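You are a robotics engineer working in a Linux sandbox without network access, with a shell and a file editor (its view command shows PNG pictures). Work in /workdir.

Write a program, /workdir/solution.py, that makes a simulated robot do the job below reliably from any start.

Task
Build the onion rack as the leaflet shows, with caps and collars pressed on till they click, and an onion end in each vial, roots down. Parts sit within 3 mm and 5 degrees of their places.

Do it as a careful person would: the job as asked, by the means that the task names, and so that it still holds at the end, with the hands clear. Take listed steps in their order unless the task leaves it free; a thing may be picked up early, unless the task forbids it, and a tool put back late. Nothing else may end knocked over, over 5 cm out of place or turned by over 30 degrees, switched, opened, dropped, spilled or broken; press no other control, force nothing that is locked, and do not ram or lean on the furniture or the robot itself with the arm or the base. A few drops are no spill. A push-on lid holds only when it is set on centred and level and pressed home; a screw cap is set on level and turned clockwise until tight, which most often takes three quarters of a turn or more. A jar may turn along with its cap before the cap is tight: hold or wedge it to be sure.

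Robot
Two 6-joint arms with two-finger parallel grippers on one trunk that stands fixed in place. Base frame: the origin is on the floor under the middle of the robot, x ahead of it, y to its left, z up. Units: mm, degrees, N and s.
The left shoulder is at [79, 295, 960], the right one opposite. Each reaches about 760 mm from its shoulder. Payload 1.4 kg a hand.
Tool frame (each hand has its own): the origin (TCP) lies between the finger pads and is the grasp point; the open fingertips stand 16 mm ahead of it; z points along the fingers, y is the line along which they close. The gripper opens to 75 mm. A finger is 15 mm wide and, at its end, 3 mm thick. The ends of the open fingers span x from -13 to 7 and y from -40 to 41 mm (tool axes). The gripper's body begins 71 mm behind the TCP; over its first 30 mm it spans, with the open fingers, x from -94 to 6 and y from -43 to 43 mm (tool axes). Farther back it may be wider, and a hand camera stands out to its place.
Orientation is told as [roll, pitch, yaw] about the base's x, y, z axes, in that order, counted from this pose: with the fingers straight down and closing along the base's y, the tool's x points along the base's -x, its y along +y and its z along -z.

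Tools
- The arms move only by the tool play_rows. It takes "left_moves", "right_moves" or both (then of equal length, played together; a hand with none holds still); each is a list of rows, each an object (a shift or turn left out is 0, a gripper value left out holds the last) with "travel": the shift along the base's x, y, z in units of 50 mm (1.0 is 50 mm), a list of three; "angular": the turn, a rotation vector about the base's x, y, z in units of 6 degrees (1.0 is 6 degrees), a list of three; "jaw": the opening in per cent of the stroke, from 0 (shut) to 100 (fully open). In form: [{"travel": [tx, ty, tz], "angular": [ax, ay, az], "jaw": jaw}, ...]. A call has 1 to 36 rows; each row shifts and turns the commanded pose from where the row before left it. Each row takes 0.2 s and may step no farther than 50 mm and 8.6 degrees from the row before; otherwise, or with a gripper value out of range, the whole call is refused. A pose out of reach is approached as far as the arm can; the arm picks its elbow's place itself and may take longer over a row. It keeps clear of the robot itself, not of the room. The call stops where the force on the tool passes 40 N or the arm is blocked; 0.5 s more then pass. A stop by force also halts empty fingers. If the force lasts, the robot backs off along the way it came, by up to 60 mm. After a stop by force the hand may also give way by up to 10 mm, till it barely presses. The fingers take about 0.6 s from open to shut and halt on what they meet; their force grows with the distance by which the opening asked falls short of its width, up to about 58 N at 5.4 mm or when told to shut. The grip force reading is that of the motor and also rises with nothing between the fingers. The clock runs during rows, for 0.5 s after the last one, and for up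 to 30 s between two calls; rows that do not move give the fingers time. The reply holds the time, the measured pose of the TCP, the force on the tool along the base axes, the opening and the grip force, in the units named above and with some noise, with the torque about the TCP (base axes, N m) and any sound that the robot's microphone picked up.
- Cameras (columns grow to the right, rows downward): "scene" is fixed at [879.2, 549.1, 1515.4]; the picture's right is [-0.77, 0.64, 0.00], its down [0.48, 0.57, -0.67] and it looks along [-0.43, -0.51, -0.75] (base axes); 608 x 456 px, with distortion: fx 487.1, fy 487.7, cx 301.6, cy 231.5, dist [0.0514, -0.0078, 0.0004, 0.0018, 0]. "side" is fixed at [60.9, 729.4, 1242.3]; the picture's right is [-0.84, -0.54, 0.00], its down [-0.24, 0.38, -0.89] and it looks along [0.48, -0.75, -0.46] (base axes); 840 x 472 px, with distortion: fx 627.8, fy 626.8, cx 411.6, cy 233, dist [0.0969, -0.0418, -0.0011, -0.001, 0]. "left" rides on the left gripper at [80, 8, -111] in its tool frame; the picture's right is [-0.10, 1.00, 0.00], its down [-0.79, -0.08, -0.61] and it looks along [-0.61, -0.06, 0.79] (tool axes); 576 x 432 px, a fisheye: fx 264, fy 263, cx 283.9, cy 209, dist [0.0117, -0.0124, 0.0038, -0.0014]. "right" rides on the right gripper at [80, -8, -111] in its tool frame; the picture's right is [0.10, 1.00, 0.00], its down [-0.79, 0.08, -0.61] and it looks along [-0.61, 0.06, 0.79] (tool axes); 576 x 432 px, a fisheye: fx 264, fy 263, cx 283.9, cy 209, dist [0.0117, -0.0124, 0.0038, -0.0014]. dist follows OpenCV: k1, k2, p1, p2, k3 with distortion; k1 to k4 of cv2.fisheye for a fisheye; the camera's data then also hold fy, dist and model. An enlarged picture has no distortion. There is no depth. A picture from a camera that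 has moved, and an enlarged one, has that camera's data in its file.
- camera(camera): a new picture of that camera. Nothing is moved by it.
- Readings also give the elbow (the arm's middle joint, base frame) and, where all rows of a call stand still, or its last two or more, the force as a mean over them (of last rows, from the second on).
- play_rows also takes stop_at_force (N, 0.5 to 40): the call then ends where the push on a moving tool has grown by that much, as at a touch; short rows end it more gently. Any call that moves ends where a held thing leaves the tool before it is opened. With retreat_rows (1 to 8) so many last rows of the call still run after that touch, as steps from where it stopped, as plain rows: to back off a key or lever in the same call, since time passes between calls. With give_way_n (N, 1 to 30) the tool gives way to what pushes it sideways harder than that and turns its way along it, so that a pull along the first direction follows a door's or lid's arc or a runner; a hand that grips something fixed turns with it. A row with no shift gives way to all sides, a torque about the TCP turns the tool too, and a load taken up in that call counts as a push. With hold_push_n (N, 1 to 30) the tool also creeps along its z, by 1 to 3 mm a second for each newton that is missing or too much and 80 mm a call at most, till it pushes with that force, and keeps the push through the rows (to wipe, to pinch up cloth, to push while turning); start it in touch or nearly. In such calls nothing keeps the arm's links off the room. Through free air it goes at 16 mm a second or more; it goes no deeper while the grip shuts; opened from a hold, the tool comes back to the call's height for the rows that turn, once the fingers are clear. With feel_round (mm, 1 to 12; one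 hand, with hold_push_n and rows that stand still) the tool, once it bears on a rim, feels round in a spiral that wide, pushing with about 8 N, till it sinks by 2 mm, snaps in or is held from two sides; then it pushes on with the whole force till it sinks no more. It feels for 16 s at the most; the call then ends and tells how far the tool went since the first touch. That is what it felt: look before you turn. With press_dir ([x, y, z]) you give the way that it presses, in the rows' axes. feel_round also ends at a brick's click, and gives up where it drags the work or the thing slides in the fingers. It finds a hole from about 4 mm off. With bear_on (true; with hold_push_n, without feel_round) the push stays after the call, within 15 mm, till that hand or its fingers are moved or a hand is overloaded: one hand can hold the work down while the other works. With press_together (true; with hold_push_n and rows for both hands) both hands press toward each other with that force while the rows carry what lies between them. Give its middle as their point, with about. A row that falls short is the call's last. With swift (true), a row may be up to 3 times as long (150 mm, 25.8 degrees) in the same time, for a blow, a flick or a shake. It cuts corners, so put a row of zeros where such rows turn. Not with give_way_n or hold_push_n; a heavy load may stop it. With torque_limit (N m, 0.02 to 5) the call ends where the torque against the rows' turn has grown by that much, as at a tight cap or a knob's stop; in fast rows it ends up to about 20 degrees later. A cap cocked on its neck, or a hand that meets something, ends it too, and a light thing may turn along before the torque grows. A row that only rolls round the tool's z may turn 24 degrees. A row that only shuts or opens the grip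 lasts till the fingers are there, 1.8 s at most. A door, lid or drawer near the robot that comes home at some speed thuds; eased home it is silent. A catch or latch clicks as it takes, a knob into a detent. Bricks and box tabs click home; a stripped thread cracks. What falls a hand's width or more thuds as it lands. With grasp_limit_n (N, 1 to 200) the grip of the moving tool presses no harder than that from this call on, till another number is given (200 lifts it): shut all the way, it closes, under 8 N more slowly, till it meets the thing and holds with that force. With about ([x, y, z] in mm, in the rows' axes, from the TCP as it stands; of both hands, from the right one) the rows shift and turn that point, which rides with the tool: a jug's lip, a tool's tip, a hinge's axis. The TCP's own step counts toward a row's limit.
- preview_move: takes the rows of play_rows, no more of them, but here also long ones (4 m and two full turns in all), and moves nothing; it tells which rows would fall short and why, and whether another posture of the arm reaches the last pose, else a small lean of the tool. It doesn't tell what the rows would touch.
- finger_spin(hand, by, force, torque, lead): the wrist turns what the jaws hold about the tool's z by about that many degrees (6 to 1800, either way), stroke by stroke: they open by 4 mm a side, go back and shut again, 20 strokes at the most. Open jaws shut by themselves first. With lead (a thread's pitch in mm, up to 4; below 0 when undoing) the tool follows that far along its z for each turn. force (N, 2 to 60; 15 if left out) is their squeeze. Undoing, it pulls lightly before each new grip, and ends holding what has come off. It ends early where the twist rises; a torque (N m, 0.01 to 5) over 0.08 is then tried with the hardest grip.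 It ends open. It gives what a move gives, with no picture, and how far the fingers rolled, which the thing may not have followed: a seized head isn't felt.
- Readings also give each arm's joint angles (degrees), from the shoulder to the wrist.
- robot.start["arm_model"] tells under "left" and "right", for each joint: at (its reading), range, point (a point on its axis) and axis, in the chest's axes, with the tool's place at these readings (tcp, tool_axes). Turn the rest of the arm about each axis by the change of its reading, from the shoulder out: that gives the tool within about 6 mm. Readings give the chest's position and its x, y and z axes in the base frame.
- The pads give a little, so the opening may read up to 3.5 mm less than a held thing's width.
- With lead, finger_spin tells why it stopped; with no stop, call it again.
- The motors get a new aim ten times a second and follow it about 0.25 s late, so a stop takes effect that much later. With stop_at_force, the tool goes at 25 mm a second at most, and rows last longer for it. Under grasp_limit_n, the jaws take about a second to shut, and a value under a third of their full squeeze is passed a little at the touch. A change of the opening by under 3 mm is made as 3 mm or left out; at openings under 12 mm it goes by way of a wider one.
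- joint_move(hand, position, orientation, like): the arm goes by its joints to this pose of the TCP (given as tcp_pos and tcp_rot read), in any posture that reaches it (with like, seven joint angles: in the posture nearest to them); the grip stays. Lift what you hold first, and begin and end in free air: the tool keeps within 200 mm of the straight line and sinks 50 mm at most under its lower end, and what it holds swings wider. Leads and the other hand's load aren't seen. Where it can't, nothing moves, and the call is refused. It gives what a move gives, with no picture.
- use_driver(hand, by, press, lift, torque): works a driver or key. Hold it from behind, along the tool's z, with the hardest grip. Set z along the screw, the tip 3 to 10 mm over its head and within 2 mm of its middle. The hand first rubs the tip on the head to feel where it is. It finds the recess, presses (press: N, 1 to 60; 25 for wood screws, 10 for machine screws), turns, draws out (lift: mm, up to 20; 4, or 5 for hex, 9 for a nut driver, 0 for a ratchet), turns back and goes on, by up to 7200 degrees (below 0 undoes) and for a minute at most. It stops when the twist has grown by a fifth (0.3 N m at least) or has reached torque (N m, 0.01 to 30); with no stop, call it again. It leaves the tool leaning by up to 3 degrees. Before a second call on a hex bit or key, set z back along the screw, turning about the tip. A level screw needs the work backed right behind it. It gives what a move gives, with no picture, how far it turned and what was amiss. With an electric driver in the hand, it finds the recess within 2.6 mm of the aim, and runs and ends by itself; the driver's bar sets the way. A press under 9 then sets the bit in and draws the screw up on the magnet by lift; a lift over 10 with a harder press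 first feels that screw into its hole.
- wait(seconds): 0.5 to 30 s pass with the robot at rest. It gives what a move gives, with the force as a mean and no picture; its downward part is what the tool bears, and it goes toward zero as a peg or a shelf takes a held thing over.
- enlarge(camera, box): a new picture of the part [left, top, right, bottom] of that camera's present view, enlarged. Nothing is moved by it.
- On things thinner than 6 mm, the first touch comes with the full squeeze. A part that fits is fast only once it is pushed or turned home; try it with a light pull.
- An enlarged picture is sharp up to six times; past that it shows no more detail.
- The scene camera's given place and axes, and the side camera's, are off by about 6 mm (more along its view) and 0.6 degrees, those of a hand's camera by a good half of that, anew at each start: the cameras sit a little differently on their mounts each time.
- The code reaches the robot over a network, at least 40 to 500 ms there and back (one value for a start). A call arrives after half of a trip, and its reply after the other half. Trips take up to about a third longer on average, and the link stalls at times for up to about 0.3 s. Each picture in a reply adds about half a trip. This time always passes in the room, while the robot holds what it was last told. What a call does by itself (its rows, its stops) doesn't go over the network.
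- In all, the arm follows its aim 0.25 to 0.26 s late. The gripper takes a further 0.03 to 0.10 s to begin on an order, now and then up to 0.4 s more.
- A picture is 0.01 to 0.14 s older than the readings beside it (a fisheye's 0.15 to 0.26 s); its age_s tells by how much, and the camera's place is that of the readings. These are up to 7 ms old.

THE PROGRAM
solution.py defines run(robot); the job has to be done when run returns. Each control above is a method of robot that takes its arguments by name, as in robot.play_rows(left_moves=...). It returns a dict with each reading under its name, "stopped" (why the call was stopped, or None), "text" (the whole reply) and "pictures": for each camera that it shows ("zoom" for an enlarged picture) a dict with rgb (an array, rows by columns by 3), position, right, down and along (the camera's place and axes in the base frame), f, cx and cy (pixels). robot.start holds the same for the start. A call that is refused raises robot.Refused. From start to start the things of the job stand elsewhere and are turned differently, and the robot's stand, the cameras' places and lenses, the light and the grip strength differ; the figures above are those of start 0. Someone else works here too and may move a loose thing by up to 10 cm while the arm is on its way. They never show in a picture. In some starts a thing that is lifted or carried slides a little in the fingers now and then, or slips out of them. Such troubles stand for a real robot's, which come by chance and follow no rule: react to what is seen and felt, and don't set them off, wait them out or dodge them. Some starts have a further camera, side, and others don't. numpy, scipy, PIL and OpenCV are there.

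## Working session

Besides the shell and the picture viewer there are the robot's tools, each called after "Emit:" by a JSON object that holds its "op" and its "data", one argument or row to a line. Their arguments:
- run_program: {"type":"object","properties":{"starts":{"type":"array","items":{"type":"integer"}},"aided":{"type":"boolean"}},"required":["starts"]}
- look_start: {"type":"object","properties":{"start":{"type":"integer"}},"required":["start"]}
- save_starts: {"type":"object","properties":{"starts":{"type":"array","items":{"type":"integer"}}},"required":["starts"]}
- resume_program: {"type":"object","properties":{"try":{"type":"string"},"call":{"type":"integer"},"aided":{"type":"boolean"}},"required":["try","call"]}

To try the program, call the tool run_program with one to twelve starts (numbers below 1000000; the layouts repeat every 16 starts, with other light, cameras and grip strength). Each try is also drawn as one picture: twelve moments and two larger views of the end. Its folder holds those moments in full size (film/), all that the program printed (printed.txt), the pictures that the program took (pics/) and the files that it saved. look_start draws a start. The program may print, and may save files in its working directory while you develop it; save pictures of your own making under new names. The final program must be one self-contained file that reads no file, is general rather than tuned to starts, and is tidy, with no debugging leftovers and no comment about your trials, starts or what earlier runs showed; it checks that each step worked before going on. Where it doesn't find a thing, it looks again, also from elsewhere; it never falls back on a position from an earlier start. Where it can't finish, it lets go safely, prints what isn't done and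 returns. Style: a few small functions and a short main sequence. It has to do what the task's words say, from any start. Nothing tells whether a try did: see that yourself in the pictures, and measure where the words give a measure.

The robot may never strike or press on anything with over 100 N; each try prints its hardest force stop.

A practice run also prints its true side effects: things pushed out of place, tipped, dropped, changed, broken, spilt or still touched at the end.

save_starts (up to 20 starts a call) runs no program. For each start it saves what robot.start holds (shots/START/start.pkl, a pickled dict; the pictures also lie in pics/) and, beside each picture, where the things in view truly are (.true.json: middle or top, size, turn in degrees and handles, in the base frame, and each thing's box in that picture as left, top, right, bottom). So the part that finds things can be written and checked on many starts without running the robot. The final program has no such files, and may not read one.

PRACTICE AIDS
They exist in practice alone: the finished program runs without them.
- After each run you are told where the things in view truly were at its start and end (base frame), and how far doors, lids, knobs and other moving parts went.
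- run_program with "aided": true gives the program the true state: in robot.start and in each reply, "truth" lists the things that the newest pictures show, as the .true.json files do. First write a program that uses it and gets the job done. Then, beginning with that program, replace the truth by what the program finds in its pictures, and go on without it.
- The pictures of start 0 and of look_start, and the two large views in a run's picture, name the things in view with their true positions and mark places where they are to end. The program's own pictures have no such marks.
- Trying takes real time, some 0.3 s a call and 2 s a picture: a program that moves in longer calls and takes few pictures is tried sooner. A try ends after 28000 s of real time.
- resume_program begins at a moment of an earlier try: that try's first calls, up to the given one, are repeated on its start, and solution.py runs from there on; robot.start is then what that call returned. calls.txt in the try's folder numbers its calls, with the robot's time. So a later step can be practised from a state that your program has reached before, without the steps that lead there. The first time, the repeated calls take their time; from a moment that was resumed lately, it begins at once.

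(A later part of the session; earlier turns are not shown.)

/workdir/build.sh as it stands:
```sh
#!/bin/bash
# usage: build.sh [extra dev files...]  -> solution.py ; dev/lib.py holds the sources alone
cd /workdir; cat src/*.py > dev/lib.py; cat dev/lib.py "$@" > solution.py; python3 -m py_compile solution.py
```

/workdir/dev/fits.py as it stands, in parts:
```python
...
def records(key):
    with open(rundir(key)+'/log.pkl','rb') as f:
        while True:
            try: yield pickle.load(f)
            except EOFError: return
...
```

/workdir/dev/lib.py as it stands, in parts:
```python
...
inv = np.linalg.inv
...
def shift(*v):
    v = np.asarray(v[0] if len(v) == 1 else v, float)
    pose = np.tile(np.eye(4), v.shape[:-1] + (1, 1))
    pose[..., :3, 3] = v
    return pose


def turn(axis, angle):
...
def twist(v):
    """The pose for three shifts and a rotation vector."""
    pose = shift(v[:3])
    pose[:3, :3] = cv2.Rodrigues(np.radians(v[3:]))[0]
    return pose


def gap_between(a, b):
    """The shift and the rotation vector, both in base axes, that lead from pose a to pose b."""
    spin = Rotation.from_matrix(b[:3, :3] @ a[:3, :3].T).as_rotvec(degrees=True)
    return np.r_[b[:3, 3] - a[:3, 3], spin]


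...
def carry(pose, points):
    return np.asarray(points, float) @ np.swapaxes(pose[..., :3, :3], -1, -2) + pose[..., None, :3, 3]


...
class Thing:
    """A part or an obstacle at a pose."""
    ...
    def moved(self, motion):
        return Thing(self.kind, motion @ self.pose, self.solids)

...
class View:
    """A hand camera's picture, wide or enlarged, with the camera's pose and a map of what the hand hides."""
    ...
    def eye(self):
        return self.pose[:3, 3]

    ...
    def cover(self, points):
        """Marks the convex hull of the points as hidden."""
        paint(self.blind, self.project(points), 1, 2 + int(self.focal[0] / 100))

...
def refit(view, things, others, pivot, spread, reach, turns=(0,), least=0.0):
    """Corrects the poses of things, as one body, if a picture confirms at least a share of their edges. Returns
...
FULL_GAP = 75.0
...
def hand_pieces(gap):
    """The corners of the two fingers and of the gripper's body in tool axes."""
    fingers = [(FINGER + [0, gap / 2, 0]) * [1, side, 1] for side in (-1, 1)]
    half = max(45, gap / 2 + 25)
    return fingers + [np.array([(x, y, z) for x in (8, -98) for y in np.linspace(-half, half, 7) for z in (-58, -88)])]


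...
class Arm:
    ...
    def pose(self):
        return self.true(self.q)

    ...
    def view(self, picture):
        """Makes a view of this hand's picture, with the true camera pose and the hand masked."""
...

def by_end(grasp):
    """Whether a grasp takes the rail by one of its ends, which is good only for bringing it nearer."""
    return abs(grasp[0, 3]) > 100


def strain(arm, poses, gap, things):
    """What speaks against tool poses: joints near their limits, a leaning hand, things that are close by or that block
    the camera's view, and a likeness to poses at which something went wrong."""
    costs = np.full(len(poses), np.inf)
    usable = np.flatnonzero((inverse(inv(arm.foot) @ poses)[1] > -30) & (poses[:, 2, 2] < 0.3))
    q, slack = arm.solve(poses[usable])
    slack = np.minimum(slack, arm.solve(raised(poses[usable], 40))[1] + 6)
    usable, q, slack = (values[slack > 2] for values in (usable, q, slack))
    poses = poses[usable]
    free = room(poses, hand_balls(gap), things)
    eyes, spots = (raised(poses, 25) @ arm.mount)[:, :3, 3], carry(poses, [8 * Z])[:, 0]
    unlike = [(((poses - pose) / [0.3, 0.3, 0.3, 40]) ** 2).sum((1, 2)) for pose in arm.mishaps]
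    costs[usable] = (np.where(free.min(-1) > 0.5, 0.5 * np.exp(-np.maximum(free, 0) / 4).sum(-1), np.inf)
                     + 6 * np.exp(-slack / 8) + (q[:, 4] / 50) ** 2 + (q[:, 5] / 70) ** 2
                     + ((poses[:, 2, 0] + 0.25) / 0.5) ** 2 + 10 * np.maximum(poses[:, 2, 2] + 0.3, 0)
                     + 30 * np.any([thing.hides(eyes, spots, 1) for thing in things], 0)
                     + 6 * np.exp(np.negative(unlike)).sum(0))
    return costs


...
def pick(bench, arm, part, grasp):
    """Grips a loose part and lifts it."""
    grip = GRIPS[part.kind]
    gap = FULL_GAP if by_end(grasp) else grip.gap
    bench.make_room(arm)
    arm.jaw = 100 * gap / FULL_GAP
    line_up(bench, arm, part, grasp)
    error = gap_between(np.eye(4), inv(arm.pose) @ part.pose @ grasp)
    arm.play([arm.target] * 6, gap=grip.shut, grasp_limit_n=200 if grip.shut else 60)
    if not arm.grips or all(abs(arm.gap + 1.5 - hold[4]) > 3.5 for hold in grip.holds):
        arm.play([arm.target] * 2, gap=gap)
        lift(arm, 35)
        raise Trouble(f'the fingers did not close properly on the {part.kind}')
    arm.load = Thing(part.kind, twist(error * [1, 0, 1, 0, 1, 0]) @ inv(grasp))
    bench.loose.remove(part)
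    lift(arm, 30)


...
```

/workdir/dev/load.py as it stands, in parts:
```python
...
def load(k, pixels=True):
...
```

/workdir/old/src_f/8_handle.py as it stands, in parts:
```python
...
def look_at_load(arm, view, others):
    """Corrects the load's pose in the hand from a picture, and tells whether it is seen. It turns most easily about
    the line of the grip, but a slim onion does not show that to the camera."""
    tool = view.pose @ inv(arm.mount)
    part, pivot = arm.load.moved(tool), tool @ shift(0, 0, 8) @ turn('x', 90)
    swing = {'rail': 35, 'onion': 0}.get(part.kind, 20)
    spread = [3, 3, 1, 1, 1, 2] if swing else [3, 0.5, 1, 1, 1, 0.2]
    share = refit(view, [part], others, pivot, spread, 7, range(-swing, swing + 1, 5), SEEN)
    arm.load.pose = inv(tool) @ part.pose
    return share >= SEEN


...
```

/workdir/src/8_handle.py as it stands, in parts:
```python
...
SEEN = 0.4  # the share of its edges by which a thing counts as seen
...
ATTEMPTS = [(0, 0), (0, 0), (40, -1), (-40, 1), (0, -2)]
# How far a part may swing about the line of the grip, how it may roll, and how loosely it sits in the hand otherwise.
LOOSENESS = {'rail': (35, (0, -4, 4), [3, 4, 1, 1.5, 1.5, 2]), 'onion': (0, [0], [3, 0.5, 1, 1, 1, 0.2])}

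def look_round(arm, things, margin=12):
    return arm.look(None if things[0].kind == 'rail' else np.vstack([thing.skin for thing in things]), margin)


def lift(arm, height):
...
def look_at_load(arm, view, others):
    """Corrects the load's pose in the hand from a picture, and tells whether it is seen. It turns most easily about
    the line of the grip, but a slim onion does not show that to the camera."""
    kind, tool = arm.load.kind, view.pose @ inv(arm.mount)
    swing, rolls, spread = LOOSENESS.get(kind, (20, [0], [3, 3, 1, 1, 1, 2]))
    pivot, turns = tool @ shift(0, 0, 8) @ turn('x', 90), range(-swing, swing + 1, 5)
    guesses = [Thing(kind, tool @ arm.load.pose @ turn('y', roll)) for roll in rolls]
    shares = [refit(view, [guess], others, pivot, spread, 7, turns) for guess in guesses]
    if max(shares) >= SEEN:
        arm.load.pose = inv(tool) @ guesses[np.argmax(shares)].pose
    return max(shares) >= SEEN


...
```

View /tmp/m1.png

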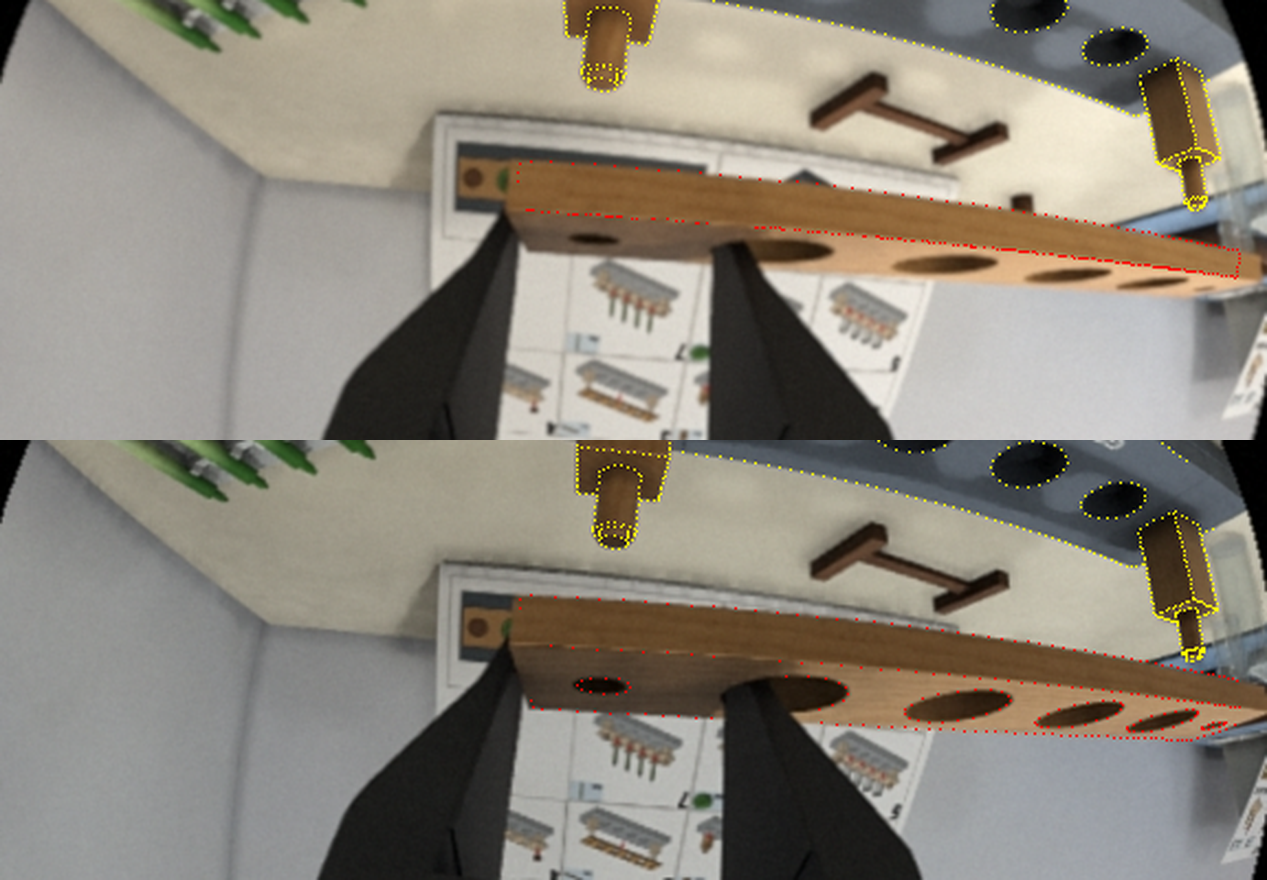

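```bash
cd /workdir; python3 - <<'E'
p='src/8_handle.py'
s=open(p).read()
a=s.index("    swing, rolls, spread = LOOSENESS"); b=s.index("    if max(shares) >= SEEN:")
s=s[:a]+"""    swings, rolls, spread = LOOSENESS.get(kind, (range(-20, 21, 5), [0], [3, 3, 1, 1, 1, 2]))
    guesses = [arm.load.moved(tool @ twist(np.r_[0, 0, 0, roll * arm.load.pose[:3, 1]])) for roll in rolls]
    pivot = tool @ shift(0, 0, 8) @ turn('x', 90)
    shares = [refit(view, [guess], others, pivot, spread, 7, swings) for guess in guesses]
"""+s[b:]
a=s.index("# How far a part may swing"); b=s.index("\n\n\ndef look_round")
s=s[:a]+"""# How a part may have swung about the line of the grip, how it may have rolled, and how loosely it sits otherwise.
LOOSENESS = {'rail': (range(-5, 36, 5), (0, -2, 2, -4, 4), [3, 3, 1, 1.5, 1.5, 2]),
             'onion': ([0], [0], [3, 0.5, 1, 1, 1, 0.2])}"""+s[b:]
s=s.replace("    kind, tool = arm.load.kind, view.pose @ inv(arm.mount)\n    swings, rolls, spread = LOOSENESS.get(kind,","    tool = view.pose @ inv(arm.mount)\n    swings, rolls, spread = LOOSENESS.get(arm.load.kind,")
open(p,'w').write(s)
E
./build.sh; cd dev; export OMP_NUM_THREADS=1 OPENBLAS_NUM_THREADS=1
cat > t50.py <<'E'
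"""redo the first in-hand fits of the rail"""
import sys,glob,os,time,numpy as np
from fits import *
for d in sorted(sum((glob.glob('/workdir/runs/%s*'%k) for k in sys.argv[1:]),[])):
    key=os.path.basename(d); pic=None; done=0
    for n,name,kw,r in records(key):
        if name in('camera','enlarge'): pic=n,list(r['pictures'].values())[0]
        if name=='note' and kw.get('what')=='align' and kw['things'][0][0]=='rail' and len(kw['things'])==1 and kw['reach']==7 and kw['pic']==pic[0]:
            p=pic[1]; p['rgb']=cv2.imdecode(p['png'],1); v=View(p); v.pose=kw['pose']
            for piece in hand_pieces(kw['gap']): v.cover(carry(kw['tool'],piece))
            out=[]; P=kw['things'][0][1]; t0=time.time(); L=inv(kw['tool'])@P
            sw,rolls,spread=LOOSENESS['rail']
            for roll in rolls:
                g=Thing('rail',kw['tool']@twist(np.r_[0,0,0,roll*L[:3,1]])@L)
                s=refit(v,[g],[Thing(*t) for t in kw['others']],kw['pivot'],spread,7,sw)
                out.append((s,gap_between(np.eye(4),inv(kw['pivot'])@g.pose@inv(P)@kw['pivot'])))
            best=max(out,key=lambda o:o[0]); other=max([0]+[o[0] for o in out if np.abs(o[1]-best[1]).max()>3])
            print(key[:3],key[-2:],'%.2f>%.2f (%.2f)'%(kw['share'],best[0],other),np.round(best[1]).astype(int).tolist(),end=' | '); break
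print('%.1fs'%(time.time()-t0))
E
python3 t50.py 022 023 025 026
```

```text
022 49 0.82>0.82 (0.42) [1, 0, 0, 0, 0, -1] | 022 50 0.82>0.83 (0.57) [-2, 1, 1, 0, 0, -1] | 022 51 0.85>0.85 (0.42) [4, 0, 0, 0, 0, 0] | 022 52 0.75>0.75 (0.56) [-1, -1, 0, 0, 0, -1] | 022 53 0.81>0.81 (0.28) [0, 3, 0, 1, 0, 16] | 022 54 0.84>0.84 (0.60) [0, 1, 0, 0, 0, 0] | 022 55 0.80>0.80 (0.00) [1, -1, 0, 0, 0, 2] | 022 56 0.81>0.81 (0.32) [0, 1, 0, 0, 0, 0] | 022 57 0.75>0.75 (0.39) [-2, 1, 0, 0, 0, -1] | 022 61 0.82>0.85 (0.30) [1, 5, -2, -3, 1, 10] | 022 63 0.72>0.72 (0.38) [-1, 3, 0, 0, 0, 9] | 023 66 0.76>0.76 (0.54) [1, 2, 0, 0, 0, -5] | 023 67 0.38>0.81 (0.38) [3, 5, 0, 4, -1, 2] | 023 69 0.82>0.83 (0.00) [-1, 2, 0, 1, 0, 17] | 023 71 0.83>0.83 (0.34) [2, 0, 0, 0, 0, 2] | 023 74 0.79>0.79 (0.58) [1, 0, 0, 0, 0, 0] | 023 75 0.71>0.71 (0.69) [1, 0, 0, 0, 0, 1] | 023 76 0.86>0.86 (0.46) [1, 0, 0, 0, 0, 0] | 023 78 0.82>0.82 (0.56) [-1, -2, 0, 0, 0, 0] | 023 79 0.76>0.76 (0.46) [-2, 4, 0, 0, 0, 10] | 025 82 0.71>0.71 (0.54) [-1, 1, 0, 0, 0, -4] | 025 85 0.81>0.82 (0.00) [-1, -2, 0, 1, 1, 0] | 025 91 0.91>0.91 (0.00) [-1, 1, 1, 0, 0, 0] | 025 93 0.85>0.85 (0.37) [-1, 2, -1, -1, 1, 0] | 026 80 0.85>0.73 (0.33) [1, 1, 0, 0, -1, 0] | 026 85 0.83>0.83 (0.31) [0, 2, 1, 0, 0, 1] | 026 87 0.88>0.88 (0.00) [-2, -1, 0, 1, 0, 0] | 026 91 0.86>0.87 (0.43) [0, 0, 0, 1, -2, 1] | 026 93 0.87>0.87 (0.55) [-1, 3, -1, 0, 0, 2] | 026 96 0.82>0.82 (0.34) [2, -1, 1, 1, -1, 6] | 1.1s
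```

```bash
cd /workdir; python3 - <<'E'
def sub(path, old, new):
    s=open(path).read(); assert s.count(old)==1,(path,old,s.count(old)); open(path,'w').write(s.replace(old,new))
p='src/8_handle.py'
sub(p,"""    if max(shares) >= SEEN:
        arm.load.pose = inv(tool) @ guesses[np.argmax(shares)].pose
    return max(shares) >= SEEN
""","""    best = np.argmax(shares - 0.03 * np.abs(rolls))
    if shares[best] >= SEEN:
        arm.load.pose = inv(tool) @ guesses[best].pose
    return shares[best] >= SEEN
""")
sub(p,"""    gap = FULL_GAP if by_end(grasp) else grip.gap
""","""    by_end = abs(grasp[0, 3]) > 100
    gap = FULL_GAP if by_end else grip.gap
""")
p='src/5_plan.py'
s=open(p).read(); a=s.index("def by_end"); b=s.index("def strain"); open(p,'w').write(s[:a]+s[b:])
E
./build.sh dev/logger.py dev/hooks.py; awk 'length>120' dev/lib.py; rm -rf old/src_g; cp -r src old/src_g; cat src/6_find.py
```

```text
# ---------------------------------------------------------------- finding things

# How high the rail lies on its riser, and an onion in its cradle.
STANDS = {'rail': 12, 'onion': 13.5}


def colours(view):
    """Redness, greenness and brightness of each pixel, as logarithms relative to the table top."""
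    if not hasattr(view, 'colours'):
        r, g, b = np.moveaxis(np.log(cv2.GaussianBlur(view.rgb.astype(np.float32), (0, 0), 1.0) + 6), 2, 0)
        channels = np.dstack([r - b, g - (r + b) / 2, (r + g + b) / 3])
        pixels = view.project(grid((400, 620), (-420, 350), 10, TABLE))
        values = sample(channels, pixels)[view.shows(pixels)]
        view.colours = channels - np.median(values[values[:, 2] >= np.percentile(values[:, 2], 40)], axis=0)
    return view.colours


def spot_base(view, height):
    """A first idea of the base's pose: the best place for a slate-coloured rectangle with lighter surroundings."""
    points = grid((200, 800), (-450, 400), 5, height + 22)
    pixels = view.project(points)
    red, _, bright = np.moveaxis(sample(colours(view), pixels), 2, 0)
    slate = (((red < -0.2) & (bright < -0.3)) - 0.4) * view.shows(pixels)
    best = (-np.inf,)
    for yaw in range(0, 180, 5):
        distance = Thing('base', turn('z', yaw)).distance(grid((-190, 191), (-190, 191), 5, 14))
        merit = cv2.filter2D(slate, -1, (distance <= 0) - 0.7 * (distance > 10) * (distance < 30), borderType=0)
        best = max(best, (merit.max(), yaw, *points.reshape(-1, 3)[merit.argmax()]))
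    return shift(*best[2:4], height) @ turn('z', best[1])


def fit_base(view, guesses, parts=()):
    """The share of the base's edges that a picture confirms, and the base's pose, from the best of the guesses. The
    parts are those on it, in its axes."""
    fits = []
    for pose in guesses:
        rack = [Thing('base', pose), *(part.moved(pose) for part in parts)]
        for spread, reach, turns in ([15] * 3 + [4] * 3, 45, range(-9, 10, 3)), *[([6] * 3 + [2] * 3, 10, [0])] * 2:
            share = refit(view, rack, (), shift(rack[0].middle), spread, reach, turns)
        fits.append((share, rack[0].pose))
        if share > 0.85:
            break
    return max(fits, key=lambda fit: fit[0])


def unexplained(view, known):
    """Where a picture shows neither the hand nor a known thing."""
    free = 1 - view.blind
    for thing in known:
        paint(free, view.project(thing.skin), 0, 3)
    return free


def nearness(view, points):
    return np.clip(2 - norm(points - view.eye, axis=-1) / 330, 0, 1)


def likeness(view, kind):
    """How much each pixel has a kind's colour, from 0 to 1."""
    red, green, bright = np.moveaxis(colours(view), 2, 0)
    if kind == 'table':
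        return 1.0 * (red > -0.04) * (bright > -0.8)
    if kind in ('collar', 'onion'):
        return np.clip((green - 0.06) / 0.35, 0, 1)
    return np.clip(red / 0.15 - 1.3, 0, 1) * ((green < -0.01) == (kind == 'cap'))


def vote(views, kind, points, known):
    """For points in space, the share of the views in which they have a kind's colour."""
    votes = weights = 0
    for view in views:
        pixels = view.project(points)
        weight = sample(unexplained(view, known), pixels, outside=0) * nearness(view, points)
        votes, weights = votes + weight * sample(likeness(view, kind), pixels), weights + weight
    return votes / (weights + 0.15)


def colour_maps(views, kind, poses, known, cells):
    """For each pose over the origin, how well such a part on each cell fits the views' colours."""
    heights = (np.arange(6, 84, 15) if kind == 'post' else np.arange(5, 24, 6.5))[:, None, None, None] * Z
    votes = vote(views, kind, cells + heights, known)
    half = 4 * int(np.abs(Thing(kind, poses[0]).skin[:, :2]).max() / 4 + 5)
    window = grid((-half, half + 1), (-half, half + 1), 4, 0) + heights
    for pose in poses:
        distance = Thing(kind, pose).distance(window)
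        inside = np.clip(0.3 - distance / 3, 0, 1)
        if kind == 'onion':
            inside *= np.interp(carry(inv(pose), window)[..., 2], [30, 105], [-0.3, 1])
        around = (distance > 7) & (distance < 15) & inside.any(axis=(1, 2), keepdims=True)
        kernels = inside / np.abs(inside).sum() - around / around.sum()
        yield sum(cv2.filter2D(layer, -1, kernel, borderType=0)
                  for layer, kernel in zip(votes, kernels) if kernel.any())


def edge_merit(view, poses, edges, free, blur, strong):
    """For each pose, the share of the edges that the view shows at all, and the share that it confirms."""
    points, directions = carry(poses, edges[0]), edges[1] @ np.swapaxes(poses[..., :3, :3], -1, -2)
    pixels, across = view.edge_pixels(points.reshape(-1, 3), directions.reshape(-1, 3))
    shown = sample(free, pixels, outside=0)
    confirmed = shown * np.clip(contrast(view.slopes(blur), pixels, across) / strong, -1, 1)
    return np.array([shown, confirmed]).reshape(2, len(poses), -1).mean(2)


def edge_maps(views, kind, poses, known, cells):
    """For each pose over the origin, how well such a round part on each cell fits the views' edges."""
    edges = [column[::6] for column in Thing('can', np.eye(4), SHAPES[kind]).edges([300, 0, 300])]
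    for pose in poses:
        votes = weights = 0
        for view in views:
            near = nearness(view, cells) * view.shows(view.project(cells + 20 * Z))
            shares = np.zeros((2, *near.shape))
            if near.any():
                places = shift(cells[near > 0]) @ pose
                ex, ey, _ = (inv(places) @ view.pose[:, 3])[:, :3].T
                places = places @ turn('z', np.degrees(np.arctan2(ey, ex)))
                shares[:, near > 0] = edge_merit(view, places, edges, unexplained(view, known), 1.3, 0.25)
            shares = ndimage.maximum_filter(shares, (1, 2, 2))
            votes, weights = votes + near * shares[1], weights + near * shares[0]
        yield votes / (weights + 0.7)


def candidates(views, kind, known, table, stands):
    """Parts of a kind at the poses that the views speak for, each with its merit, the best first."""
    low, high = table.skin.min(0) + 12, table.skin.max(0) - 12
    cells = grid((low[0], high[0]), (low[1], high[1]), 4, TABLE)
    on_stand = np.all([stand.distance(cells + Z) > 0 for stand in stands], 0) != bool(stands)
    yaws = {'rail': range(0, 180, 3), 'onion': range(0, 360, 5)}.get(kind, [0])
    poses = [raised(resting(kind, yaw), height) for height in sorted({0, STANDS.get(kind, 0)}) for yaw in yaws]
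    maps = np.array(list((edge_maps if kind == 'vial' else colour_maps)(views, kind, poses, known, cells)))
    if kind in STANDS:
        maps[:len(yaws)] *= ~on_stand
        maps[len(yaws):] *= on_stand
    merit, best = maps.max(0), maps.argmax(0)
    merit *= np.min([thing.distance(cells + 14 * Z) for thing in known], 0) > 6
    peaks = np.argwhere((merit == ndimage.maximum_filter(merit, 9)) & (merit > 0.1))
    found = [(merit[i, j], Thing(kind, shift(cells[i, j]) @ poses[best[i, j]])) for i, j in peaks]
    return sorted(found, key=lambda candidate: -candidate[0])


def yaws_of(part):
    """The turns at which to look for a part. A post's colours tell nothing about its turn."""
    return range(-45, 45, 9) if part.kind == 'post' else [0]


def confirm(views, part, others):
    """Fits a part in the views that show it best, and gives the share of its edges that they confirm."""
    def worth(view):
        points = part.skin
        shown = view.shows(view.project(points)) & ~np.any([other.hides(view.eye, points, 0) for other in others], 0)
        return shown.mean() ** 3 / norm(part.middle - view.eye)

    yaw = 0.01 if part.kind in ('cap', 'vial', 'collar') else 3
    fits = [align(view, [part], shift(part.middle), [4, 4, 0.3, 0.01, 0.01, yaw], 7, others, yaws_of(part))
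            for view in sorted(views, key=worth)[-3:]]
    middle = np.median([part.moved(move).middle for move, _ in fits], axis=0)
    part.pose = max(fits, key=lambda fit: fit[1])[0] @ part.pose
    part.pose = shift(middle - part.middle) @ part.pose
    return np.mean([share for _, share in fits])


def find_parts(views, kind, count, known, table, stands):
    """Up to so many loose parts of a kind."""
    rated = [(merit * confirm(views, part, known), part)
             for merit, part in candidates(views, kind, known, table, stands)[:count + 3]]
    parts = []
    for merit, part in sorted(rated, key=lambda candidate: -candidate[0]):
        if merit > 0.16 and all(other.distance(part.skin).min() > -2 for other in parts):
            parts.append(part)
    return parts[:count]


def stands_under(part):
    """The riser under the rail, or an onion's share of the cradle with its two forks."""
    if part.kind == 'rail':
        return [Thing('stand', level(part.pose), [(130, 35, 0, 0, 4)])]
    pose = level(part.pose @ turn('y', -90))
    forks = [Thing('fork', pose @ shift(x, 0, 0), [(2, 11, 0, 0, 22)]) for x in (33, 98)]
    return [Thing('stand', pose @ shift(66, 0, 0), [(72, 30, 0, 0, 5)]), *forks]


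def find_leaflet(views):
    """The leaning leaflet, by the edges of its board."""
    poses = np.array([shift(x, y, TABLE) @ turn('z', yaw) @ turn('y', 28)
                      for x in range(600, 860, 8) for y in range(-300, 200, 8) for yaw in range(-12, 13, 3)])
    corners = [(0, -212, 300), (0, -212, 0), (0, 212, 0), (0, 212, 300)]
    edges = joined(segment(corners[i - 1], corners[i], 35) for i in range(4))
    merit = sum(edge_merit(view, poses, edges, 1 - view.blind, 2, 0.5)[1] for view in views)
    return Thing('leaflet', poses[merit.argmax()])


def find_table(views, known):
    """A column through that part of the table top which is in reach: the rectangle that has the table's colour."""
    cells = grid((170, 830), (-720, 560), 5, TABLE)
    top = vote(views, 'table', cells, known) > 0.5
    labels = ndimage.label(ndimage.binary_opening(top, iterations=2))[0]
    top = labels == np.bincount(labels.ravel(), top.ravel() * (labels.ravel() > 0)).argmax()
    xs, ys = cells[top.sum(1) > 60, 0, 0], cells[0, top.sum(0) > 25, 1]
    if not len(xs) or not len(ys):
        raise Trouble('the table is not to be seen')
    centre = (xs[0] + 830) / 2, (ys[0] + ys[-1]) / 2, TABLE
    return Thing('table', shift(centre), [((830 - xs[0]) / 2, (ys[-1] - ys[0]) / 2, 0, -100, 100)])
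```

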